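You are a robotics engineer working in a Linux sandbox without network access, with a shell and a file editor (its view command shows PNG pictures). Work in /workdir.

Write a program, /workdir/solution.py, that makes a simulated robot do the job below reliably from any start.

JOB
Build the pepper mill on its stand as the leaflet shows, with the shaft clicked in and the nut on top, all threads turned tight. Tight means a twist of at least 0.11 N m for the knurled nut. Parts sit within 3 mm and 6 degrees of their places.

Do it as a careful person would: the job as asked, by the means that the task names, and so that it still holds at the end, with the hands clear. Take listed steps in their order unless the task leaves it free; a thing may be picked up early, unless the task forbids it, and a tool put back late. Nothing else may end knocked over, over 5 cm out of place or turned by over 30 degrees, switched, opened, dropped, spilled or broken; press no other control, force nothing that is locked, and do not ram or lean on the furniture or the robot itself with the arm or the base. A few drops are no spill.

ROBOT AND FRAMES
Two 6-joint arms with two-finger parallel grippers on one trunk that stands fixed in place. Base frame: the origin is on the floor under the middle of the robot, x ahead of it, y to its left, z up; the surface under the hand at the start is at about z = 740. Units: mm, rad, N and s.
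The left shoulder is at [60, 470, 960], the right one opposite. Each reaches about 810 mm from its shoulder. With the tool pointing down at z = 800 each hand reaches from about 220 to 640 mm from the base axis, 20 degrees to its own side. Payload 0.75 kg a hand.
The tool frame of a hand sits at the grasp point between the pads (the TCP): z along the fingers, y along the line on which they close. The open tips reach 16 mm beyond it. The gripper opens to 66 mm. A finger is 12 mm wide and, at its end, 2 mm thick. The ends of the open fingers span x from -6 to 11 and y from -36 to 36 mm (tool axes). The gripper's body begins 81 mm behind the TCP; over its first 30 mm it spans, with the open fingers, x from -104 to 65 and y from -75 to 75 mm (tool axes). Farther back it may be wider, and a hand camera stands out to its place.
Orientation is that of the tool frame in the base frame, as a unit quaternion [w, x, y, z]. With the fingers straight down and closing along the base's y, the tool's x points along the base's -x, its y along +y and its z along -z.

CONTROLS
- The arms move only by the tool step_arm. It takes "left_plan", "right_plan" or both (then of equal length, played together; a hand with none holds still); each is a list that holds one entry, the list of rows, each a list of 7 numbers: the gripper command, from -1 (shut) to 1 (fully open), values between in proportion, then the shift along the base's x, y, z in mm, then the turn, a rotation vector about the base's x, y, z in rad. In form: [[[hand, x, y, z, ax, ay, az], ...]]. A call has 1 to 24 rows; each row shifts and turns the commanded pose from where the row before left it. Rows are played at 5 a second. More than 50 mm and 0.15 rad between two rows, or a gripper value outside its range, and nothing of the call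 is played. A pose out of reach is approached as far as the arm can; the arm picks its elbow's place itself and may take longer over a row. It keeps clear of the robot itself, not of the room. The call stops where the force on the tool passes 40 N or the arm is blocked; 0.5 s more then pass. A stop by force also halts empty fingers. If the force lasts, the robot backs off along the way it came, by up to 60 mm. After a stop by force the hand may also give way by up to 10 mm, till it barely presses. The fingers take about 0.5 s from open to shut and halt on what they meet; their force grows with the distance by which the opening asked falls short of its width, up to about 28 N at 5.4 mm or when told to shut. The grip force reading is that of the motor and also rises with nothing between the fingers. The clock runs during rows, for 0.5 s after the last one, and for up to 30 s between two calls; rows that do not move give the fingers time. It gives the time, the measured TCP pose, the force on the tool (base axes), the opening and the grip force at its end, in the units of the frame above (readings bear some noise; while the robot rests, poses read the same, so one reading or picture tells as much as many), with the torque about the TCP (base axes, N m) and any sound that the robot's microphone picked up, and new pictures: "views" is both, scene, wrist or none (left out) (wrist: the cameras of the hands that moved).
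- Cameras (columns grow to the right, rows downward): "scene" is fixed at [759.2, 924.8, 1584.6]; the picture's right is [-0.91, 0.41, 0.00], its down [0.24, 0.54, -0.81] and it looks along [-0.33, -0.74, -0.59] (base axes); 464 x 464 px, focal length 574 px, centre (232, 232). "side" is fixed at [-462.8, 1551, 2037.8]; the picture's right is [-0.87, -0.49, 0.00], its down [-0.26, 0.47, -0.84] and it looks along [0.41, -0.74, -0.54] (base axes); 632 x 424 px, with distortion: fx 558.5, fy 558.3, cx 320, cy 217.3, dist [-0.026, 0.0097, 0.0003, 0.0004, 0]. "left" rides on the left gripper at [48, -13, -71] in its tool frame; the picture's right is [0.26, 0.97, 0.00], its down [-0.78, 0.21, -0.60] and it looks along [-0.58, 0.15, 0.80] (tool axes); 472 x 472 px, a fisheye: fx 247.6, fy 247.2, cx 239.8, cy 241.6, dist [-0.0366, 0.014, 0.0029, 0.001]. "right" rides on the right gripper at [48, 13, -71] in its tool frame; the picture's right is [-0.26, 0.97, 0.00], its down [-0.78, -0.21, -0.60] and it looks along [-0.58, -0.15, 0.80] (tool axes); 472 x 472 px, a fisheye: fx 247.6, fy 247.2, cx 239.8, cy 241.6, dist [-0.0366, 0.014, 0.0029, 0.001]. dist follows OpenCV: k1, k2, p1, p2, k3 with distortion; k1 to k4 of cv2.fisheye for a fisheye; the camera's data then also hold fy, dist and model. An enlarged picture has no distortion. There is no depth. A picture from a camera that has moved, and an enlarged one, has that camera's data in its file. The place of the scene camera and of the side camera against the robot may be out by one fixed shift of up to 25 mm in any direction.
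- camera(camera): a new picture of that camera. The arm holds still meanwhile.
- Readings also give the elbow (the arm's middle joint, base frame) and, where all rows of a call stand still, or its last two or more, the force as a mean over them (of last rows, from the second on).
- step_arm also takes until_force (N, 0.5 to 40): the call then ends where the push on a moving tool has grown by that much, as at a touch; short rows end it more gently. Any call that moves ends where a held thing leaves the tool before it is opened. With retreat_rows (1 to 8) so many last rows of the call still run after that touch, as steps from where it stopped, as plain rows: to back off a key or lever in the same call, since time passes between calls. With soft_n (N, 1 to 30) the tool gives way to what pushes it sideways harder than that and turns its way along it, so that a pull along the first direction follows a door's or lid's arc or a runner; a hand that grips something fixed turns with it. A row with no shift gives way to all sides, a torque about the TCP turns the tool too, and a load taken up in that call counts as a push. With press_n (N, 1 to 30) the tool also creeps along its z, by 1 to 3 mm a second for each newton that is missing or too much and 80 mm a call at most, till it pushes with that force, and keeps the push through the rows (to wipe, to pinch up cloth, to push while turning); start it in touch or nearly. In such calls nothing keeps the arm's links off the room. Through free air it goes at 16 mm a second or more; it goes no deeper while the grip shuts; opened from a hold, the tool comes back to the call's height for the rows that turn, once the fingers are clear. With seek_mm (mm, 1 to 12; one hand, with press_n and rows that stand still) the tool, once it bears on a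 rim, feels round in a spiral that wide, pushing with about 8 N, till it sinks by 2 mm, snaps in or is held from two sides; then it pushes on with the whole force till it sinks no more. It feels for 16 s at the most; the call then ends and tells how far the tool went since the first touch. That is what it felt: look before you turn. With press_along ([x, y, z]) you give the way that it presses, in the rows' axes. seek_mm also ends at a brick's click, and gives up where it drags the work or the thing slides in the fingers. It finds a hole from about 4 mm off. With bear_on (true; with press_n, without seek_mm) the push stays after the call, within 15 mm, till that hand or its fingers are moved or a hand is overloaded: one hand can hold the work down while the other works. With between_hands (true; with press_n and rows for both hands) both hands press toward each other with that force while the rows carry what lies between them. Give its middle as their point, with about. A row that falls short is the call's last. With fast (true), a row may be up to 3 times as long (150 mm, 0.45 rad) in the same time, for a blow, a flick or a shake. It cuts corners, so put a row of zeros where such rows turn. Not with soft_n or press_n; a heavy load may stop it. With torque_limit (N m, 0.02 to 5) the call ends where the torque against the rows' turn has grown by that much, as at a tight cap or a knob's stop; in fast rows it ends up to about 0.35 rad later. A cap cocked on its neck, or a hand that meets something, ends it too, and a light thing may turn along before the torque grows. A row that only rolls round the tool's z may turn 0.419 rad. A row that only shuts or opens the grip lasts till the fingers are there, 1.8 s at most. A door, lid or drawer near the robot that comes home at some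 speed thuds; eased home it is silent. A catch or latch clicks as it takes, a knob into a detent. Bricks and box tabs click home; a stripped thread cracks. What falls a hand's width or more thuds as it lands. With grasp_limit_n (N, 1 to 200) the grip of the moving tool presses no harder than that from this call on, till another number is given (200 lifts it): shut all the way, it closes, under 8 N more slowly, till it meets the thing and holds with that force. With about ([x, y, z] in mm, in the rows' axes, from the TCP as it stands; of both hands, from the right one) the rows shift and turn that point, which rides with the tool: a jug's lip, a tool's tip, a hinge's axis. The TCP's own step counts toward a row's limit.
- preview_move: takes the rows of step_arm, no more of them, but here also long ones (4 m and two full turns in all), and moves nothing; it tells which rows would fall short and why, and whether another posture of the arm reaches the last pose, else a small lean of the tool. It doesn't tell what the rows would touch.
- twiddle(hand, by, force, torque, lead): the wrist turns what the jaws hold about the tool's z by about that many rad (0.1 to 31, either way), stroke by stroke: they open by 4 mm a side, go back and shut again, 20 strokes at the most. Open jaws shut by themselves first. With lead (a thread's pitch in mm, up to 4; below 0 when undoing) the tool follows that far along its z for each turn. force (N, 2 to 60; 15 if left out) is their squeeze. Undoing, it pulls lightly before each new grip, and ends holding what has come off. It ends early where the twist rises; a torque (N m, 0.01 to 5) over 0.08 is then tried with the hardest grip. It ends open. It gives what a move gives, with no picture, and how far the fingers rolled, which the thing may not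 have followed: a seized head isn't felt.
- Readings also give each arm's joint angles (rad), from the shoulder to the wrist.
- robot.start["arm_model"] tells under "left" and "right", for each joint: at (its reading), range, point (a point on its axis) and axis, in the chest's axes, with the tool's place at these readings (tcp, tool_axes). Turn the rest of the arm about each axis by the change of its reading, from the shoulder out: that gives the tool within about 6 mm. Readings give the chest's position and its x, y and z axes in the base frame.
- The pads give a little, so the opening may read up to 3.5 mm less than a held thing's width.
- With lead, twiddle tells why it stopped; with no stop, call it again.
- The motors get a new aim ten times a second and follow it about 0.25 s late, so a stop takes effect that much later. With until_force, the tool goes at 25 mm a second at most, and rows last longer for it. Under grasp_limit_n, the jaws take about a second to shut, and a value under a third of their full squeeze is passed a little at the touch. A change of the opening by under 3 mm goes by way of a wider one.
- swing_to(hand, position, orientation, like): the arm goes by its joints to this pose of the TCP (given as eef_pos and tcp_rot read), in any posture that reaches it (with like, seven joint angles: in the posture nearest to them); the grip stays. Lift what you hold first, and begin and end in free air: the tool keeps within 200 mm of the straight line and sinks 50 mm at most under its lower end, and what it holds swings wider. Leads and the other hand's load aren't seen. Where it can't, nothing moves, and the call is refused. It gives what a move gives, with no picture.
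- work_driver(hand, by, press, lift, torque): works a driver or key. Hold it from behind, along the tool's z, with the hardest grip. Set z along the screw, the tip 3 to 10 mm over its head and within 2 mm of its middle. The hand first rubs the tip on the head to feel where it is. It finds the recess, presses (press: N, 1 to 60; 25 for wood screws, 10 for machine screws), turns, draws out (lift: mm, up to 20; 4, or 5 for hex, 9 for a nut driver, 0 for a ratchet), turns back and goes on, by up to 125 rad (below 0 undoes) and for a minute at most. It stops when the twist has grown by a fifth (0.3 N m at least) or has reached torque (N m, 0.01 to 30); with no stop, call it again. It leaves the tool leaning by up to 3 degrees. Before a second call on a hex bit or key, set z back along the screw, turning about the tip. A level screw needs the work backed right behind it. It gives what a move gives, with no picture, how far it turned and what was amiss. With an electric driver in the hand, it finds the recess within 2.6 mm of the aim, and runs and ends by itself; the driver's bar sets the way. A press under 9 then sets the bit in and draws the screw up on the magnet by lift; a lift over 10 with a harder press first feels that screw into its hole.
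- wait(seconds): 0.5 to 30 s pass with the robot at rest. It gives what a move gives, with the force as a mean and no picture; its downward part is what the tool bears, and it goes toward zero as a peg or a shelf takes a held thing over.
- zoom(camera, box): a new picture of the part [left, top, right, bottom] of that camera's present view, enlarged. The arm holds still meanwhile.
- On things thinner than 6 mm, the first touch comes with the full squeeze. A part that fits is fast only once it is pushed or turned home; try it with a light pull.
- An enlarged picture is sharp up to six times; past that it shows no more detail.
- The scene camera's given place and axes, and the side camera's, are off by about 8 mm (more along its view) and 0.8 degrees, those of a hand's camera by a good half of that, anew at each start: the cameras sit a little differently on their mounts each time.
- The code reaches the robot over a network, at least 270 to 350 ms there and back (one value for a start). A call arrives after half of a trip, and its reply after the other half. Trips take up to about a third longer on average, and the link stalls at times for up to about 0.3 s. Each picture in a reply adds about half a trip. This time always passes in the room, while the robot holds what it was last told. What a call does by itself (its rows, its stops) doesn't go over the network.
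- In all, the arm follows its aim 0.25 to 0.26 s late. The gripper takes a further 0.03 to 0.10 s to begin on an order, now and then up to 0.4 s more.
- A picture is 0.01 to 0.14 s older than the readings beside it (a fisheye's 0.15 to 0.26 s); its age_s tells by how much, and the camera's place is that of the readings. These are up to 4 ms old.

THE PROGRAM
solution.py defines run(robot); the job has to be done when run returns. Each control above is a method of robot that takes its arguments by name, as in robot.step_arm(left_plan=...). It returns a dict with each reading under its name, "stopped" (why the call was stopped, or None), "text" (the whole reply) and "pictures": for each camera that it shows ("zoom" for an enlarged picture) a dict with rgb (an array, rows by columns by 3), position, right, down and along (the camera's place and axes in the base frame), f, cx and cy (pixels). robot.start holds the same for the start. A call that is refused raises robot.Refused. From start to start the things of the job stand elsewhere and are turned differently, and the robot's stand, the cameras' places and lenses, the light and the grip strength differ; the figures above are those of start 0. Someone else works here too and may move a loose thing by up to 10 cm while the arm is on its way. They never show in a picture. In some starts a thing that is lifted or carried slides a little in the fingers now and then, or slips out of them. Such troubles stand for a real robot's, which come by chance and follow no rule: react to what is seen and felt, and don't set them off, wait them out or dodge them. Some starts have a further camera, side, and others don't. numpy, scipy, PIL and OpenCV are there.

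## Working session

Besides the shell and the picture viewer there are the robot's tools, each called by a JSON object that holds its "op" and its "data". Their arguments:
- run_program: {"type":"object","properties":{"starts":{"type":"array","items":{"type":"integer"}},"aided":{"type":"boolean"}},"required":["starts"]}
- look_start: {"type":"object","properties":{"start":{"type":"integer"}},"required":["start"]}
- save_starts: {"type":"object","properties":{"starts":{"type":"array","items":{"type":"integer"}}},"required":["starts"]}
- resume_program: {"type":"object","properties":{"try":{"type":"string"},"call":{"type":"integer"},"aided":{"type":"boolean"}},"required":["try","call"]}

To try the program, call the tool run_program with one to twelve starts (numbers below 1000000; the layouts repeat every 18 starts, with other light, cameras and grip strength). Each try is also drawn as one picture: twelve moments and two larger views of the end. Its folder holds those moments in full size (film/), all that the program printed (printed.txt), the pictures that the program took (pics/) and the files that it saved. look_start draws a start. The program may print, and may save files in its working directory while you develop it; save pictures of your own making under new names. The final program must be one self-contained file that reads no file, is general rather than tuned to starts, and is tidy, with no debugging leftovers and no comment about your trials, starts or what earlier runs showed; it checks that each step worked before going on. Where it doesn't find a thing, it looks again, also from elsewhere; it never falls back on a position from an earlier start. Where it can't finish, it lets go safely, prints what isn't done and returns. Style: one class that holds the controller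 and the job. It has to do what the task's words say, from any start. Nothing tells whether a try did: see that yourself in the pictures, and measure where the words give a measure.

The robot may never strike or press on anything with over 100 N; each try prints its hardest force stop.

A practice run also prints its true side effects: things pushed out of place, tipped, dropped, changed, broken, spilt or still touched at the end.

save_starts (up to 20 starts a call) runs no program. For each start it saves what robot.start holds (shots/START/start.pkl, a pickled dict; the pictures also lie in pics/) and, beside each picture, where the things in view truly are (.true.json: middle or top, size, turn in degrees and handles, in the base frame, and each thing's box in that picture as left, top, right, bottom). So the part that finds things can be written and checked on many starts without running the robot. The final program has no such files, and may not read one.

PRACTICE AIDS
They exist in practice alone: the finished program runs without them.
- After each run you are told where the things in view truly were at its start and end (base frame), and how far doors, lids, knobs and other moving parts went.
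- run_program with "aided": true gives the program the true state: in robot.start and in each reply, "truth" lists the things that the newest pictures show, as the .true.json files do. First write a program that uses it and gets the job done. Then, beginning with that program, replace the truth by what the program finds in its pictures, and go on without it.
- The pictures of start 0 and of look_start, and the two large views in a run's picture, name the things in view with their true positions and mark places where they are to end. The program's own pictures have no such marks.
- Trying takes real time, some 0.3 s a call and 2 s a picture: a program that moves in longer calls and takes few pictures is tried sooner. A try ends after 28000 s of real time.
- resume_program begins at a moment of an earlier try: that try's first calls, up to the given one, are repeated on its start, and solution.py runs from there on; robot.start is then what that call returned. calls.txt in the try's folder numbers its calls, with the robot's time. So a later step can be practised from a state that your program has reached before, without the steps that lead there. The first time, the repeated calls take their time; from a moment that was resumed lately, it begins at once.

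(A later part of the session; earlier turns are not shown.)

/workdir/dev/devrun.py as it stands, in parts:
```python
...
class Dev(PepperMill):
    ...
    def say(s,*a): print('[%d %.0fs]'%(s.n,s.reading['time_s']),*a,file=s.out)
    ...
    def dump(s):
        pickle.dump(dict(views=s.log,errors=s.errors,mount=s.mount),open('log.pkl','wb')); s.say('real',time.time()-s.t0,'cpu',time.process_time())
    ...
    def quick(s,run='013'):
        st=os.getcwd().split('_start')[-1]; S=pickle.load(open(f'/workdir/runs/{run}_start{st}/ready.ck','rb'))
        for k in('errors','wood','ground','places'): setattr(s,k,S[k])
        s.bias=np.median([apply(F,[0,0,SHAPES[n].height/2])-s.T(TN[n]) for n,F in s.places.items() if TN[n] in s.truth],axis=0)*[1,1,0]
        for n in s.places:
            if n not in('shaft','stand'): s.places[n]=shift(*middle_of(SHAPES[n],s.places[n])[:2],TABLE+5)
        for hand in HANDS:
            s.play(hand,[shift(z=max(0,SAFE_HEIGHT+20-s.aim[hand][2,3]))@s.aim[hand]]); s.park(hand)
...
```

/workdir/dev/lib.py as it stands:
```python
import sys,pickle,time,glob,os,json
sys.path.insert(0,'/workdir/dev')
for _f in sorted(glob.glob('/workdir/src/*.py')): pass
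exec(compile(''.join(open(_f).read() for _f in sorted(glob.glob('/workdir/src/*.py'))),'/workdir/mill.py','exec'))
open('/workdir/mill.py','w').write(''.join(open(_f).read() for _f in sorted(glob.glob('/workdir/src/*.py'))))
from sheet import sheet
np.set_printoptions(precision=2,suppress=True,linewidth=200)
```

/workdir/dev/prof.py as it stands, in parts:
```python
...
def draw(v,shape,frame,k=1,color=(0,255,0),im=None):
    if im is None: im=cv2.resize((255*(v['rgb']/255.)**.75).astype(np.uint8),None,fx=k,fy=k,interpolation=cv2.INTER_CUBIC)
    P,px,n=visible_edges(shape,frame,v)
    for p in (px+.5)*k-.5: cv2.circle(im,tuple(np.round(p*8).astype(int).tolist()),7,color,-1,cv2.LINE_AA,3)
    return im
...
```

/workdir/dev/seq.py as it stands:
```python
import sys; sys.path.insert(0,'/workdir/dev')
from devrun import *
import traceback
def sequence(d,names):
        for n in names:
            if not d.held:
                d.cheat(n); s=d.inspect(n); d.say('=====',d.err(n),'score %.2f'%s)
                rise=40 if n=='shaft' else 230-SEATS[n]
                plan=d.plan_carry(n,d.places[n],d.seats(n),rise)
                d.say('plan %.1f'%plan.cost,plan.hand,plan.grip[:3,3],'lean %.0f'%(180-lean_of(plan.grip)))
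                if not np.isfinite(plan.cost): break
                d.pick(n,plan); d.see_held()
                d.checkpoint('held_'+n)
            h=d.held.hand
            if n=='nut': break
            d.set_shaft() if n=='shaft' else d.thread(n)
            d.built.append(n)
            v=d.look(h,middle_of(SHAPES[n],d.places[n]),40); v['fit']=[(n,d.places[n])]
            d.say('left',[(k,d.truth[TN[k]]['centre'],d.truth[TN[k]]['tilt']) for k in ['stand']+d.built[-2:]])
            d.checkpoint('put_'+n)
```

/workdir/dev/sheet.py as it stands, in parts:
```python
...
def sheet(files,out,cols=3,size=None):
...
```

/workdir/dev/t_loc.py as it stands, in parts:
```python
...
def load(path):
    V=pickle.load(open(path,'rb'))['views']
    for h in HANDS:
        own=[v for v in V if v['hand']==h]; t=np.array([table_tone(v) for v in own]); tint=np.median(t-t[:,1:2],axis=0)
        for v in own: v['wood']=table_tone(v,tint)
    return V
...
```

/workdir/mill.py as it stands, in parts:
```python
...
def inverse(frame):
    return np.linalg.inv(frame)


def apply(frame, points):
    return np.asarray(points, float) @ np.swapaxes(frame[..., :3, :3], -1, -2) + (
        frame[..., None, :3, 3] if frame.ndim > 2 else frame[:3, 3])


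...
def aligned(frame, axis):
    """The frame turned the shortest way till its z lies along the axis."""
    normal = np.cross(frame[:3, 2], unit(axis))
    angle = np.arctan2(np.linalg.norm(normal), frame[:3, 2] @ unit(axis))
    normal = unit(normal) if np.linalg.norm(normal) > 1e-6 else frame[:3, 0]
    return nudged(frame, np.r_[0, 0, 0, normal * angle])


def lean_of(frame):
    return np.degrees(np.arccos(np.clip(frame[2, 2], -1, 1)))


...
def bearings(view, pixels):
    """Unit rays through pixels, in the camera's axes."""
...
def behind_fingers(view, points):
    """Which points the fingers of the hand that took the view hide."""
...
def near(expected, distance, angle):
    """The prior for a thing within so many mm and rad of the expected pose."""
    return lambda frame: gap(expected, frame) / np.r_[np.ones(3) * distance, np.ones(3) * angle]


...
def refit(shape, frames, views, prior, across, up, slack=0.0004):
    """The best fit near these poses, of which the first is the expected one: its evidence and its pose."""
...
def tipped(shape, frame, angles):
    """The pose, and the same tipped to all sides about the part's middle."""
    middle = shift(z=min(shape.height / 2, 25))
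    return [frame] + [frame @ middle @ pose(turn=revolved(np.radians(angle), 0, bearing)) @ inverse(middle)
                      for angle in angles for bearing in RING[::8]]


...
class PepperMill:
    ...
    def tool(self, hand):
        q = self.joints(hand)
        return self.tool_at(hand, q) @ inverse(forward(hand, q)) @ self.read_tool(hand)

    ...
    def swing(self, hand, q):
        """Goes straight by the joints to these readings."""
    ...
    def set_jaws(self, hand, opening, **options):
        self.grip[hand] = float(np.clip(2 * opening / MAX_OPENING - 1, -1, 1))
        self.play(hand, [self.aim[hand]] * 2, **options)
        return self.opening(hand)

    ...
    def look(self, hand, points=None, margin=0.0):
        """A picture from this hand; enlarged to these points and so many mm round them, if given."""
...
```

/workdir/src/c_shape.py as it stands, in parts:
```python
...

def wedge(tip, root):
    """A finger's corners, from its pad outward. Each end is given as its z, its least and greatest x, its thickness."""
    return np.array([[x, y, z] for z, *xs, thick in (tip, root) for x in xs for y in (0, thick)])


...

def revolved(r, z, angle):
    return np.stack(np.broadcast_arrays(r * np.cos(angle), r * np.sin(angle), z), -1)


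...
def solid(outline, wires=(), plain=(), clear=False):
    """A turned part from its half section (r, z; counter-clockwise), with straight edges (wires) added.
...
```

View /workdir/v/a.png

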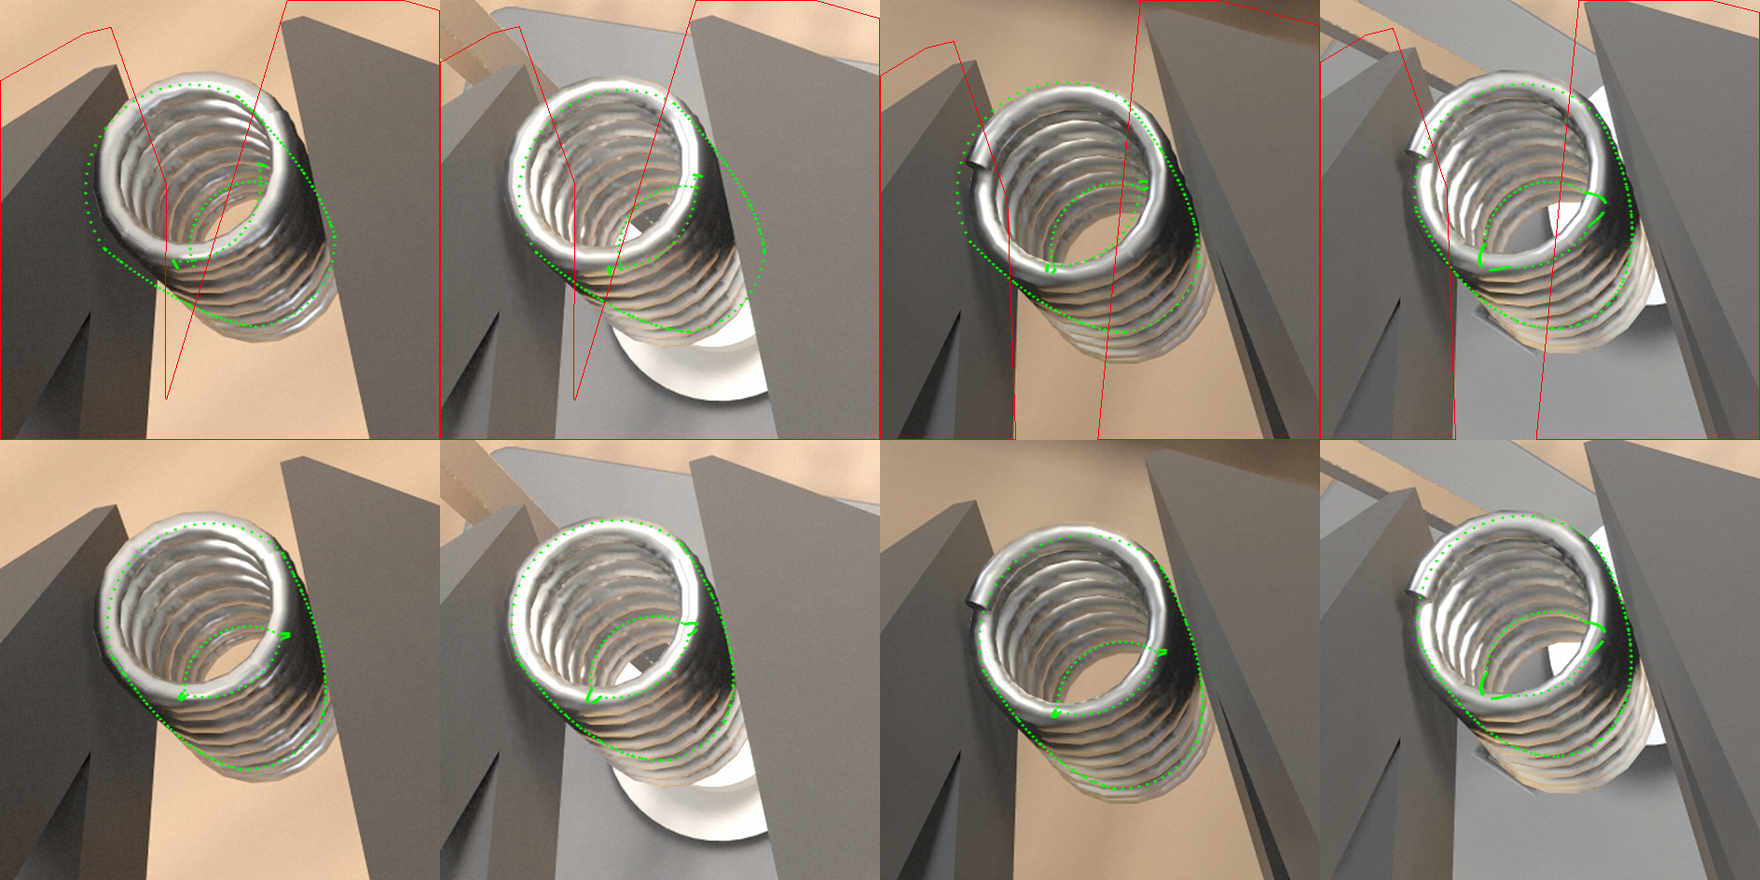

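```bash
cd /workdir && cat > solution.py <<'E'
import sys; sys.path.insert(0,'/workdir/dev')
from seq import *
def run(robot):
    d=Dev(robot)
    try:
        d.quick()
        for h in HANDS:
            d.swing(h,TOUR[9])
            for o in (66,44,24,12,5):
                d.set_jaws(h,o); d.look(h); d.look(h,apply(d.tool(h),[8,0,-8]),32)
    except Exception: d.say(traceback.format_exc())
    finally: d.dump()
E
cat dev/t_fing3.py | head -40
```

```text
from prof import *
A=[]
for st in (0,1,5,7,8,9,11,16):
    V=pickle.load(open(f'runs/013_start{st}/log.pkl','rb'))['views'][:22]
    for h in HANDS:
        W=[v for v in V if v['hand']==h]; v={k:x for k,x in W[0].items() if isinstance(k,str) and k not in('slopes','maps')}
        v['rgb']=np.mean([w['rgb'] for w in W],0).astype(np.float32); v['frame']=inverse(v['tool'])@v['frame']; v['st']=st; A.append(v)
def wires(g,o):
    xt,xb,zt,st,sb,y0,yo,so,xa,za,sa,sc=g
    out=[]
    for s in(1,-1):
        L=[((xt,0,zt),(xb,0,zt)),((xt,0,zt),(xt+st*35,0,zt-35)),((xt,yo,zt),(xt+st*35,yo+so*35,zt-35)),((xb,0,zt),(xb-sb*45,0,zt-45))]
        for a,b in L:
            a,b=np.array(a,float),np.array(b,float)
            for p in(a,b): p[1]=s*(p[1]+o/2+y0)
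            P=a+(b-a)*np.linspace(.12,.88,14)[:,None]; out.append(np.hstack([P,np.tile(unit(b-a),(14,1))]))
    return np.vstack(out)
g=np.array([8.5,-3.5,16,.25,.2,0,1.5,.25,0,0,0,0.]); T=np.zeros((len(A),3))
for reach in (5,4,3,2.5,2,1.5,1.2,1,1,1):
    J=[];R=[]
    for n,v in enumerate(A):
        def px(g,t): return project(v,wires(g,v['opening'])[:,:3]+t)
        W=wires(g,v['opening']); p=px(g,T[n]); al=unit(project(v,W[:,:3]+T[n]+.05*W[:,3:])-p); nr=al[:,::-1]*[1,-1]
        off,sure=edge_pull(v,p,nr,reach); j=np.zeros((len(p),12+T.size))
        for k in range(8): j[:,k]=((px(g+np.eye(12)[k]*.001,T[n])-p)*nr).sum(1)/.001
        for k in range(3): j[:,12+3*n+k]=((px(g,T[n]+np.eye(3)[k]*.001)-p)*nr).sum(1)/.001
        w=np.sqrt(sure)/.3; J.append(j*w[:,None]); R.append(off*w)
    pr=np.diag(np.r_[[.1,.1,.1,1,1,10,.3,1,1,1,1,1],np.ones(T.size)/1.5]); J.append(pr); R.append(-np.r_[np.zeros(5),g[5]*10,np.zeros(6),T.ravel()/1.5])
    d=np.linalg.lstsq(np.vstack(J),np.concatenate(R),rcond=None)[0]; g=g+d[:12]; T=T+d[12:].reshape(-1,3)
print(g[:8].round(3).tolist(),np.std(np.concatenate(R[:-1]))*.3)
for v,t in zip(A,T): print(v['st'],v['hand'],t.round(1),end='; ')
ims=[]
for n in(11,14):
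    v=A[n];k=4; im=cv2.resize((255*(v['rgb']/255.)**.6).astype(np.uint8),None,fx=k,fy=k,interpolation=cv2.INTER_CUBIC)
    for p in (project(v,wires(g,v['opening'])[:,:3]+T[n])+.5)*k-.5: cv2.circle(im,tuple(np.round(p).astype(int)),2,(0,255,0),-1)
    ims.append(im[600:1200])
cv2.imwrite('v/a.png',cv2.resize(np.vstack(ims)[...,::-1],None,fx=.7,fy=.7,interpolation=cv2.INTER_AREA))
```

{"op": "run_program", "data": {"starts": [9], "aided": true}}

```text
start 9: the program ran to its end; ended at 35 s after 38 calls; force stops 0; side effects: none; picture: runs/020_start9/film.png
truly, at the start (base frame, mm): mill stand middle [356.0, -65.0, 751.0], turned -178.0 degrees; grinding ring middle [317.0, -310.0, 747.0], turned 126.0 degrees; mill spring middle [427.0, -538.0, 751.0], turned 179.0 degrees; mill foot middle [501.0, 439.0, 760.0], turned -165.0 degrees; mill band middle [306.0, 141.0, 749.0], turned 5.0 degrees; mill waist middle [389.0, 98.0, 772.0], turned 144.0 degrees; mill window middle [594.0, 165.0, 754.0], turned 160.0 degrees; mill shoulder middle [589.0, 299.0, 755.0], turned 78.0 degrees; guide bush middle [563.0, -151.0, 748.0], turned -64.0 degrees; drive plate middle [465.0, -201.0, 756.0], turned 174.0 degrees; mill head middle [593.0, 56.0, 763.0], turned -134.0 degrees; mill shaft middle [587.0, -365.0, 850.0], turned -128.0 degrees; knurled nut middle [392.0, 30.0, 749.0], turned -152.0 degrees; mill body board middle [455.0, 260.0, 745.0], turned -90.0 degrees; mill works board middle [430.0, -347.0, 751.0], turned -92.0 degrees
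truly, at the end (base frame, mm): mill stand middle [356.0, -65.0, 751.0], turned -178.0 degrees; grinding ring middle [317.0, -310.0, 747.0], turned 126.0 degrees; mill spring middle [427.0, -538.0, 751.0], turned 179.0 degrees; mill foot middle [501.0, 439.0, 760.0], turned -165.0 degrees; mill band middle [306.0, 141.0, 749.0], turned 5.0 degrees; mill waist middle [389.0, 98.0, 772.0], turned 144.0 degrees; mill window middle [594.0, 165.0, 754.0], turned 160.0 degrees; mill shoulder middle [589.0, 299.0, 755.0], turned 78.0 degrees; guide bush middle [563.0, -151.0, 748.0], turned -64.0 degrees; drive plate middle [465.0, -201.0, 756.0], turned 174.0 degrees; mill head middle [593.0, 56.0, 763.0], turned -134.0 degrees; mill shaft middle [587.0, -365.0, 850.0], turned -128.0 degrees; knurled nut middle [392.0, 30.0, 749.0], turned -152.0 degrees; mill works board middle [430.0, -347.0, 751.0], turned -92.0 degrees; mill body board middle [455.0, 260.0, 745.0], turned -90.0 degrees; checked napkin middle [411.0, -732.0, 755.0], its own corners [[436.0, -699.0, 741.0], [472.0, -825.0, 741.0], [437.0, -689.0, 749.0], [352.0, -637.0, 741.0]], 31% lying open
```

```bash
cd /workdir && rm -f v/a.png && cat > dev/t_fing4.py <<'E'
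from prof import *
V=pickle.load(open('runs/020_start9/log.pkl','rb'))['views']; ims=[]
for i in (0,4,6,8,7,10,14,16,18,17):
    v=V[i]; im=np.ascontiguousarray((255*(v['rgb']/255.)**.55).astype(np.uint8))
    px=np.dstack(np.meshgrid(np.arange(472),np.arange(472))); m=behind_fingers(v,apply(v['frame'],bearings(v,px)*300))
    cv2.drawContours(im,cv2.findContours(m.astype(np.uint8),cv2.RETR_LIST,cv2.CHAIN_APPROX_NONE)[0],-1,(255,0,0),1); ims.append(im)
    print(v['hand'],v['opening'],(inverse(v['tool'])@v['frame'])[:3,3])
sheet(ims,'v/a.png',5,400)
E
python3 dev/t_fing4.py
```

```text
left 66.0 [ 50.02 -12.92 -78.04]
left 24.0 [ 50.02 -12.92 -78.04]
left 12.0 [ 50.02 -12.92 -78.04]
left 6.0 [ 50.02 -12.92 -78.04]
left 12.0 [ 50.02 -12.92 -78.04]
right 66.0 [ 45.7   12.18 -68.24]
right 24.0 [ 45.7   12.18 -68.24]
right 12.0 [ 45.7   12.18 -68.24]
right 6.0 [ 45.7   12.18 -68.24]
right 12.0 [ 45.7   12.18 -68.24]
```

View /workdir/v/a.png

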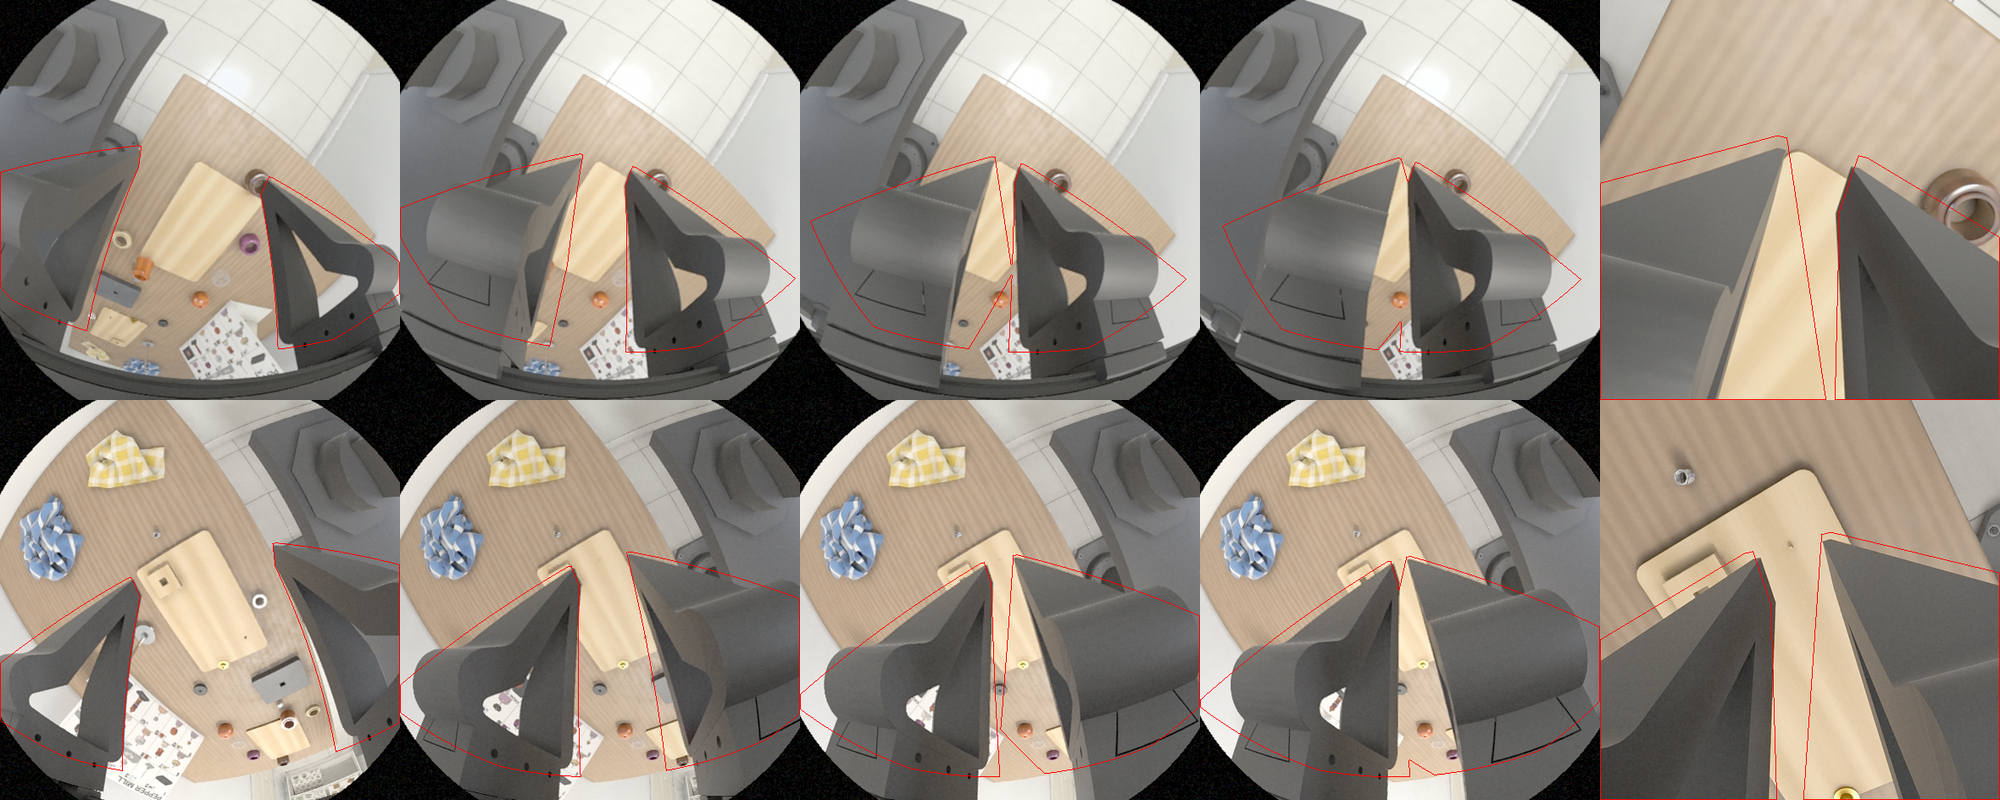

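```bash
cd /workdir && rm -f v/a.png && python3 - <<'E'
s=open('src/c_shape.py').read()
a=s.index('def wedge'); b=s.index('def revolved')
s=s[:a]+'''# A finger's corners, from its pad outward: as the room that it needs, and as the camera sees it.
FINGER = np.array([(x, y, z) for z, *xs, thick in ((16.5, -6.5, 11.5, 3.5), (-62, -20, 29, 26))
                   for x in xs for y in (0, thick)])
FINGER_PLANES = np.unique(ConvexHull([(-2.3, 0, 16.3), (9.6, 0, 16.3), (-2.3, 1.8, 16.3), (9.6, 1.8, 16.3),
                                      (-19.5, 0, -62), (28, 9, -62), (-19.5, 32, -62), (28, 32, -62)]
                                     ).equations.round(4), axis=0)


'''+s[b:]
open('src/c_shape.py','w').write(s)
E
python3 dev/t_fing4.py >/dev/null
```

```text
(no output)
```

View /workdir/v/a.png

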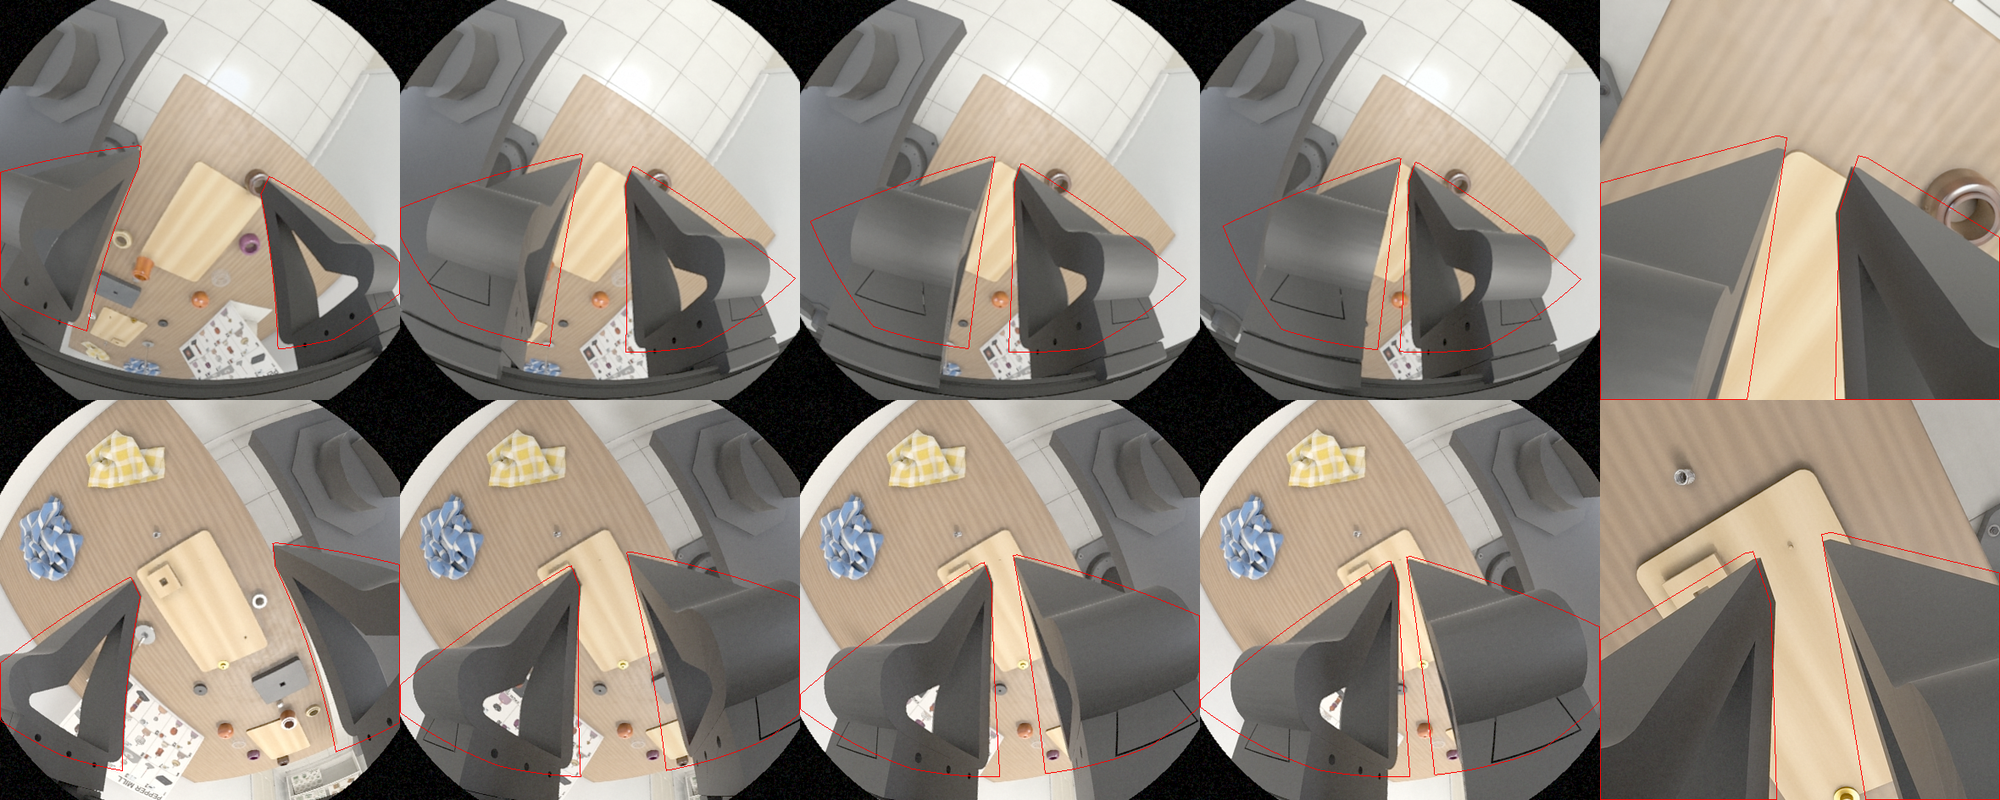

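```bash
cd /workdir && rm -f v/a.png && sed -i 's/(-19.5, 0, -62), (28, 9, -62)/(-19.5, 2.5, -62), (28, 11, -62)/' src/c_shape.py && cat > dev/t_spr2.py <<'E'
from prof import *
def coil(r0,r1,z0,z1):
    w=(r1-r0)/2; a=np.radians(np.arange(0,181,30)); m=(r0+r1)/2
    return solid(np.r_[np.c_[m-w*np.cos(a),z0+w-w*np.sin(a)],np.c_[m+w*np.cos(a),z1-w+w*np.sin(a)]])
D=[]
for run in ('019_start16','019_start9'):
    V=pickle.load(open(f'runs/{run}/log.pkl','rb'))['views']
    for i in(21,22):
        v=V[i]
        for k in [k for k in v if not isinstance(k,str)]: del v[k]
        D.append(v)
ims=[]
for n,g in enumerate([(4.6,6.1,0,22),(4.6,6.2,-1,23),(4.5,6,.3,21.7),(4.6,6.2,0,22)]):
    sh=coil(*g); o=[]
    for v in D:
        b=aligned(v['before'],UP); t=time.process_time()
        ev,F=refit(sh,tipped(sh,b,[6]),[v],near(b,(3,3,3),.1),5,5)
        o.append('%.2f lean %.1f/%d %s'%(ev,lean_of(F),v['truth']['mill spring']['tilt'],apply(inverse(v['tool'])@F,[0,0,13]).round(1)))
        if n<2: ims.append(draw(v,sh,F))
    print(g,' | '.join(o),time.process_time()-t)
sheet(ims,'v/a.png',4,440)
E
python3 dev/t_spr2.py
```

```text
(4.6, 6.1, 0, 22) 0.22 lean 9.7/4 [-4.3 -1.3 14.7] | 0.25 lean 6.3/6 [-4.6 -1.3 14.4] | 0.20 lean 8.2/4 [-4.1  0.7 12.9] | 0.19 lean 2.2/9 [-2.1  1.1 10.1] 0.1049032099999998
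(4.6, 6.2, -1, 23) 0.19 lean 10.5/4 [-4.7 -1.4 14.8] | 0.21 lean 6.3/6 [-4.6 -0.2 12.1] | 0.22 lean 8.5/4 [-3.7  0.8 12.7] | 0.20 lean 2.2/9 [-4.2  0.7 12.9] 0.09777330000000006
(4.5, 6, 0.3, 21.7) 0.25 lean 9.7/4 [-3.5 -1.  13.3] | 0.24 lean 6.3/6 [-3.6 -1.  12.8] | 0.20 lean 7.9/4 [-2.   1.1 10. ] | 0.23 lean 1.3/9 [-2.4  0.7 11.7] 0.09991920999999993
(4.6, 6.2, 0, 22) 0.21 lean 9.7/4 [-4.4 -1.4 14.6] | 0.23 lean 6.2/6 [-3.  -1.3 13.6] | 0.24 lean 7.7/4 [-3.2  0.8 12.1] | 0.24 lean 3.0/9 [-3.7  0.6 12.7] 0.09471020900000005
```

View /workdir/v/a.png

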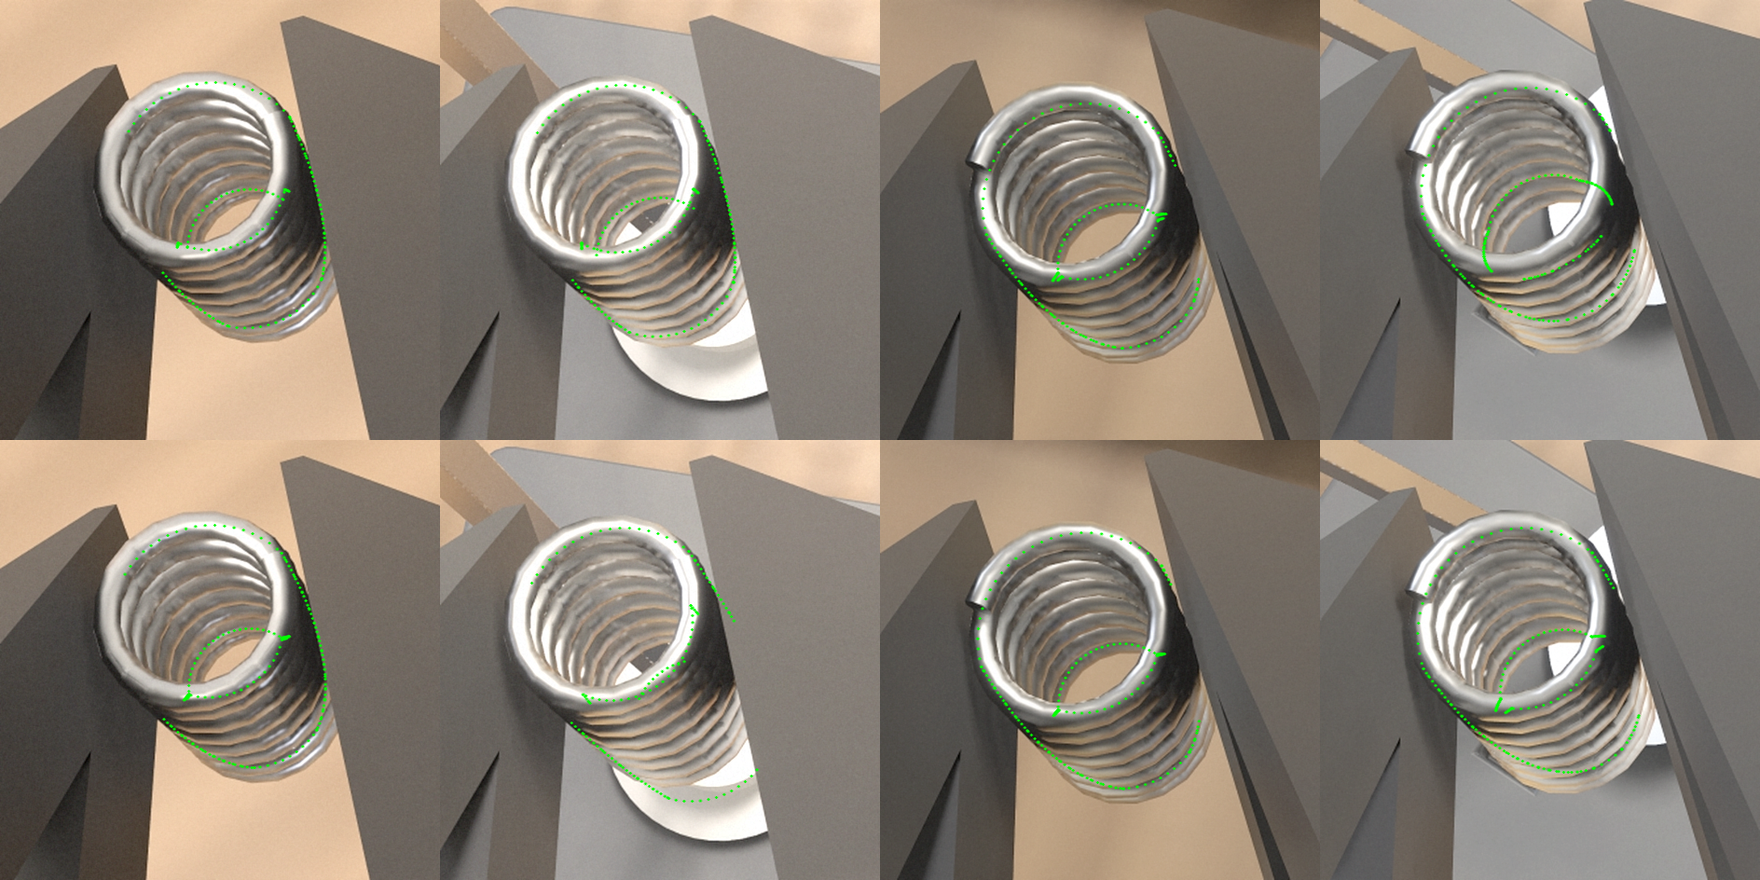

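```bash
cd /workdir && rm -f v/a.png && cat > dev/t_spr2.py <<'E'
from prof import *
def coil(r0,r1,z0,z1): return solid([r0,z0,r1,z0,r1,z1,r0,z1])
D=[]
for run in ('019_start16','019_start9'):
    V=pickle.load(open(f'runs/{run}/log.pkl','rb'))['views']
    for i in(21,22):
        v=V[i]
        for k in [k for k in v if not isinstance(k,str)]: del v[k]
        D.append(v)
ims=[]
for n,g in enumerate([(4.6,6.2,.5,21.3),(4.7,6.1,-1,22),(4.5,6,.7,21),(4.4,6,0,21.3),(4.8,6.4,0,21.3)]):
    sh=coil(*g); o=[]
    for v in D:
        b=aligned(v['before'],UP); t=time.process_time()
        ev,F=refit(sh,tipped(sh,b,[5,10]),[v],near(b,(3,3,3),.1),5,5)
        o.append('%.2f lean %.1f/%d %s'%(ev,lean_of(F),v['truth']['mill spring']['tilt'],apply(inverse(v['tool'])@F,[0,0,13]).round(1)))
        if n<2: ims.append(draw(v,sh,F))
    print(g,' | '.join(o),time.process_time()-t)
sheet(ims,'v/a.png',4,440)
E
python3 dev/t_spr2.py
```

```text
(4.6, 6.2, 0.5, 21.3) 0.25 lean 7.7/4 [-2.7 -1.4 12.7] | 0.21 lean 4.8/6 [-2.5 -1.2 12.6] | 0.23 lean 6.8/4 [-3.   0.5 12.1] | 0.19 lean 4.6/9 [-2.5  0.5 11.4] 0.11899422999999998
(4.7, 6.1, -1, 22) 0.27 lean 8.7/4 [-2.4 -1.2 12.1] | 0.23 lean 6.1/6 [-4.1 -1.2 13.3] | 0.18 lean 10.5/4 [-2.9  0.8 11.1] | 0.21 lean 9.0/9 [-4.2  1.4 10.7] 0.11049566999999971
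(4.5, 6, 0.7, 21) 0.24 lean 7.8/4 [-1.3 -0.9 10.5] | 0.22 lean 11.5/6 [-5.3 -0.6 12.9] | 0.24 lean 6.8/4 [-1.5  0.8  9.8] | 0.18 lean 1.5/9 [-1.4  1.   9.3] 0.10557220000000012
(4.4, 6, 0, 21.3) 0.25 lean 8.5/4 [-1.4 -0.9 10.5] | 0.22 lean 5.1/6 [-0.6 -0.7 10. ] | 0.23 lean 6.4/4 [-1.6  0.8  9.7] | 0.18 lean 0.9/9 [-4.   0.6 12. ] 0.10737526999999991
(4.8, 6.4, 0, 21.3) 0.23 lean 13.1/4 [-3.2 -1.1  9.8] | 0.22 lean 8.7/6 [-4.6 -0.9 13.6] | 0.21 lean 6.3/4 [-4.   0.2 14.1] | 0.19 lean 1.6/9 [-4.2  0.6 13.1] 0.1069621599999997
```

View /workdir/v/a.png

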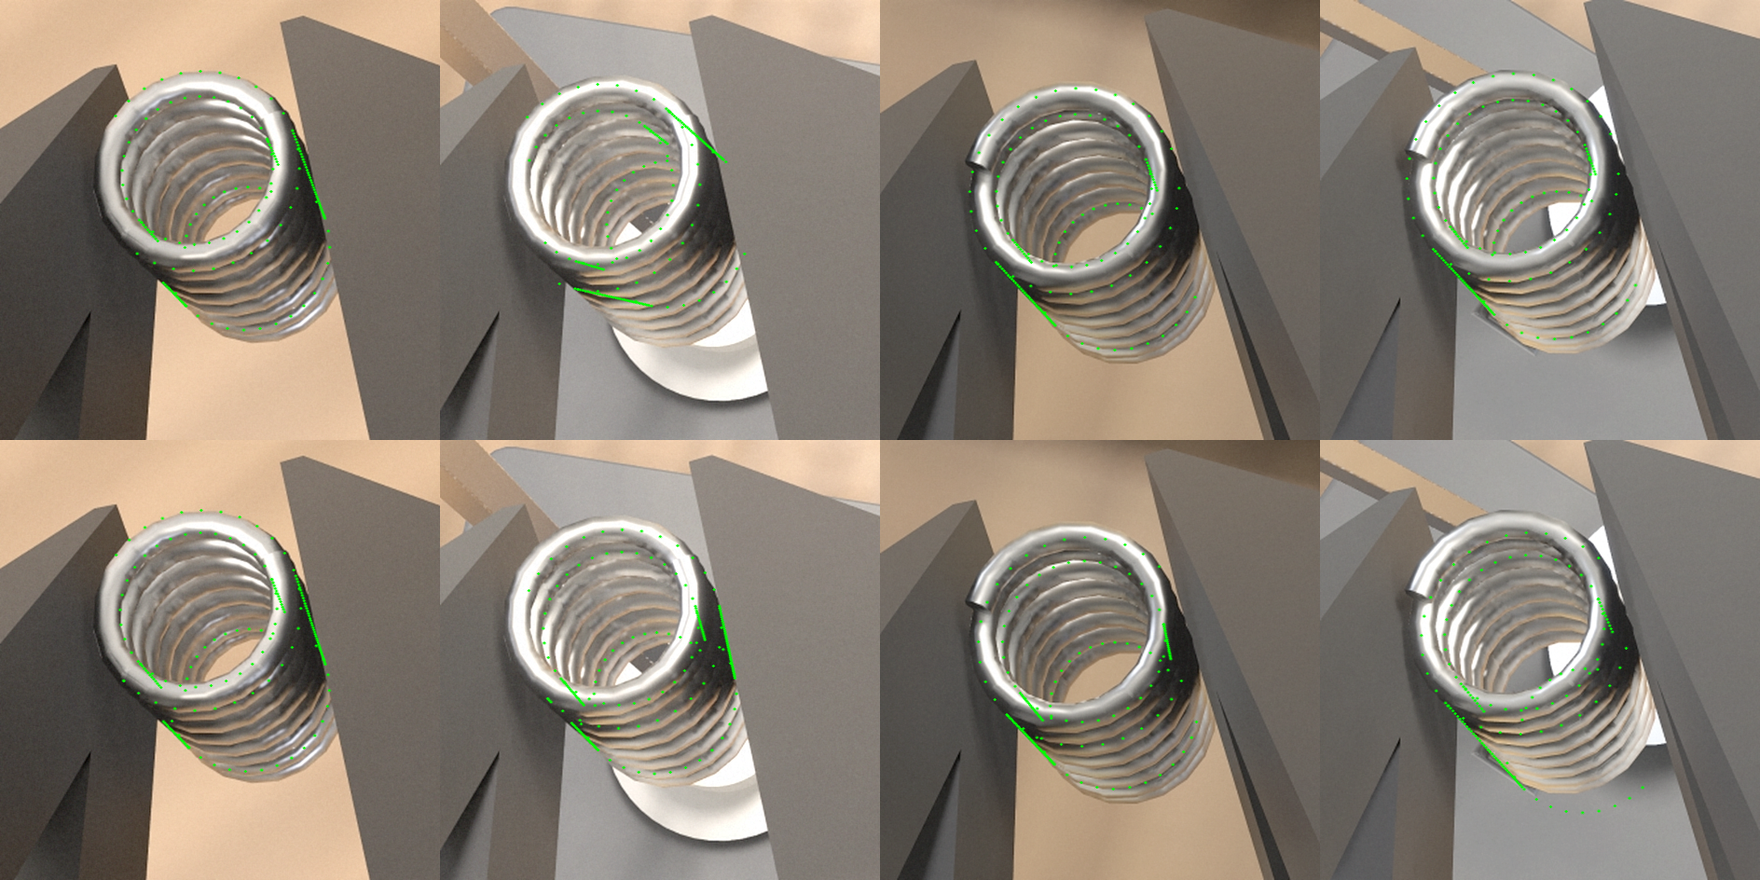

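```bash
cd /workdir && ls runs/013_start9 runs/019_start16; cat runs/013_start9/solution.py 2>/dev/null; cat dev/mkck.py dev/t_id.py; cat runs/013_start9/log.txt | cut -c1-220 | tail -30
```

```text
runs/013_start9:
cal.ck
calls.txt
film
film.png
log.pkl
log.txt
pics
printed.txt
ready.ck
solution.py
survey.ck

runs/019_start16:
calls.txt
film
film.png
held_band.ck
held_bush.ck
held_foot.ck
held_ring.ck
held_shaft.ck
held_shoulder.ck
held_spring.ck
held_waist.ck
held_window.ck
log.pkl
log.txt
pics
printed.txt
put_band.ck
put_bush.ck
put_foot.ck
put_ring.ck
put_shaft.ck
put_shoulder.ck
put_spring.ck
put_waist.ck
put_window.ck
solution.py
import sys; sys.path.insert(0,'/workdir/dev')
from devrun import *
def run(robot):
    d=Dev(robot)
    try:
        V=d.calibrate(); d.checkpoint('cal')
        for k,y in enumerate((575,345,115,-115,-345,-575)):
            for x in (355,585)[::1 if k%2 else -1]:
                t=time.process_time(); v=d.look_down((x,y),150); d.say(x,y,v['hand'],v['q'],v['frame'][:3,3],time.process_time()-t)
        for h in HANDS: d.park(h)
        d.checkpoint('survey')
    finally: d.dump()
# builds ready.ck (survey checkpoint + map + places from truth/vision) for runs
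from t_loc import *
for st in sys.argv[2:]:
    d=f'runs/{sys.argv[1]}_start{st}/'; V=load(d+'log.pkl')[:34]; S=pickle.load(open(d+'survey.ck','rb')); T=V[-1]['truth']
    S['wood']={h:np.median([v['wood'] for v in V[:22] if v['hand']==h],axis=0) for h in HANDS}
    g=table_map(V); P={}
    for n,tn in TN.items():
        c=np.array(T[tn]['centre']); spot=c.copy()
        if n=='shaft': spot=np.array({'5':[483,-460,760],'7':[365,-128,760]}.get(st,[c[0],c[1],760]),float)
        vs=best_views(V,spot,3)
        P[n]=max([locate(n,spot,vs,fr,12) for fr in resting_poses(n)[:2 if T[tn]['tilt']>60 else 1]],key=lambda x:x[0])[1]
        print(n,(apply(P[n],[0,0,SHAPES[n].height/2])-c).round(),round(lean_of(P[n])),T[tn]['tilt'],end='; ')
    g.levels=ground_levels(g,P['stand']); S.update(ground=g,places=P,table_level=TABLE,built=[],held=None)
    pickle.dump(S,open(d+'ready.ck','wb')); print('\n',st,open(d+'calls.txt').read().split('\n')[-2],flush=True)
from t_loc import *
for st in sys.argv[2:]:
    V=load(f'runs/{sys.argv[1]}_start{st}/log.pkl')[:34]; t=time.process_time(); g=table_map(V); sp=list(likely_spots(V[22:],g))+g.middles; T=V[-1]['truth']; o=[]
    M=identify(list(SHAPES),sp,V,{})
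    for n,tn in TN.items():
        c=np.array(T[tn]['centre']); m=M[n]
        d=[np.linalg.norm((apply(F,[0,0,SHAPES[n].height/2])-c)[:2]) for s,F in m]
        other=[s for (s,F),e in zip(m,d) if e>15]
        o.append('%s %s%s'%(n[:4],'NONE' if not m else ('%.2f'%m[0][0] if d[0]<15 else 'WRONG%.2f/%d(%s)'%(m[0][0],d[0],[round(s,2) for (s,F),e in zip(m,d) if e<15][:1])),'(%.2f)'%other[0] if other else ''))
    print(st,len(sp),'%.0fs'%(time.process_time()-t),' '.join(o),flush=True)
[54 62s] CHECKPOINT cal
[57 70s] 585 575 left [-0.07  0.61  0.74 -0.15  1.74 -1.99] [ 586.    574.71 1121.75] 0.146690113
[60 74s] 355 575 left [-0.13 -0.24  1.91 -0.15  1.42 -2.01] [ 355.13  574.44 1124.13] 0.1436910229999997
[63 78s] 355 345 left [ 0.6  -0.23  1.9  -0.15  1.42 -2.07] [ 353.83  345.49 1124.95] 0.1557827310000004
[66 82s] 585 345 left [ 0.34  0.52  0.91 -0.12  1.63 -2.35] [ 585.34  344.1  1121.7 ] 0.14509014599999936
[68 84s] 585 115 left [ 0.72  0.59  0.81 -0.25  1.49 -2.37] [ 536.17  147.71 1128.08] 0.14719277699999989
[70 86s] 355 115 left [ 0.99  0.18  1.41 -0.1   1.45 -2.48] [ 355.39  114.08 1122.98] 0.16283203199999985
[75 94s] 355 -115 right [ 0.87  0.7   0.59  0.01  2.   -0.23] [ 355.38 -114.56 1112.44] 0.16908398599999952
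[77 97s] 585 -115 right [ 0.67  0.73  0.53 -0.04  1.78 -2.41] [ 535.75 -147.25 1110.93] 0.13740727400000008
[79 99s] 585 -345 right [ 0.31  0.52  0.9  -0.04  1.62 -2.37] [ 585.97 -344.68 1111.84] 0.14052422500000006
[82 103s] 355 -345 right [ 0.57 -0.23  1.9  -0.06  1.4  -2.08] [ 355.89 -343.84 1113.52] 0.14824558499999974
[85 106s] 355 -575 right [-0.16 -0.24  1.91 -0.07  1.4  -2.02] [ 356.67 -575.23 1112.87] 0.14654223500000008
[88 110s] 585 -575 right [-0.1   0.61  0.76 -0.07  1.72 -2.  ] [ 585.14 -574.08 1111.22] 0.1415455639999994
[90 114s] CHECKPOINT survey
[90 114s] real 153.41535997390747 cpu 6.791869379
```

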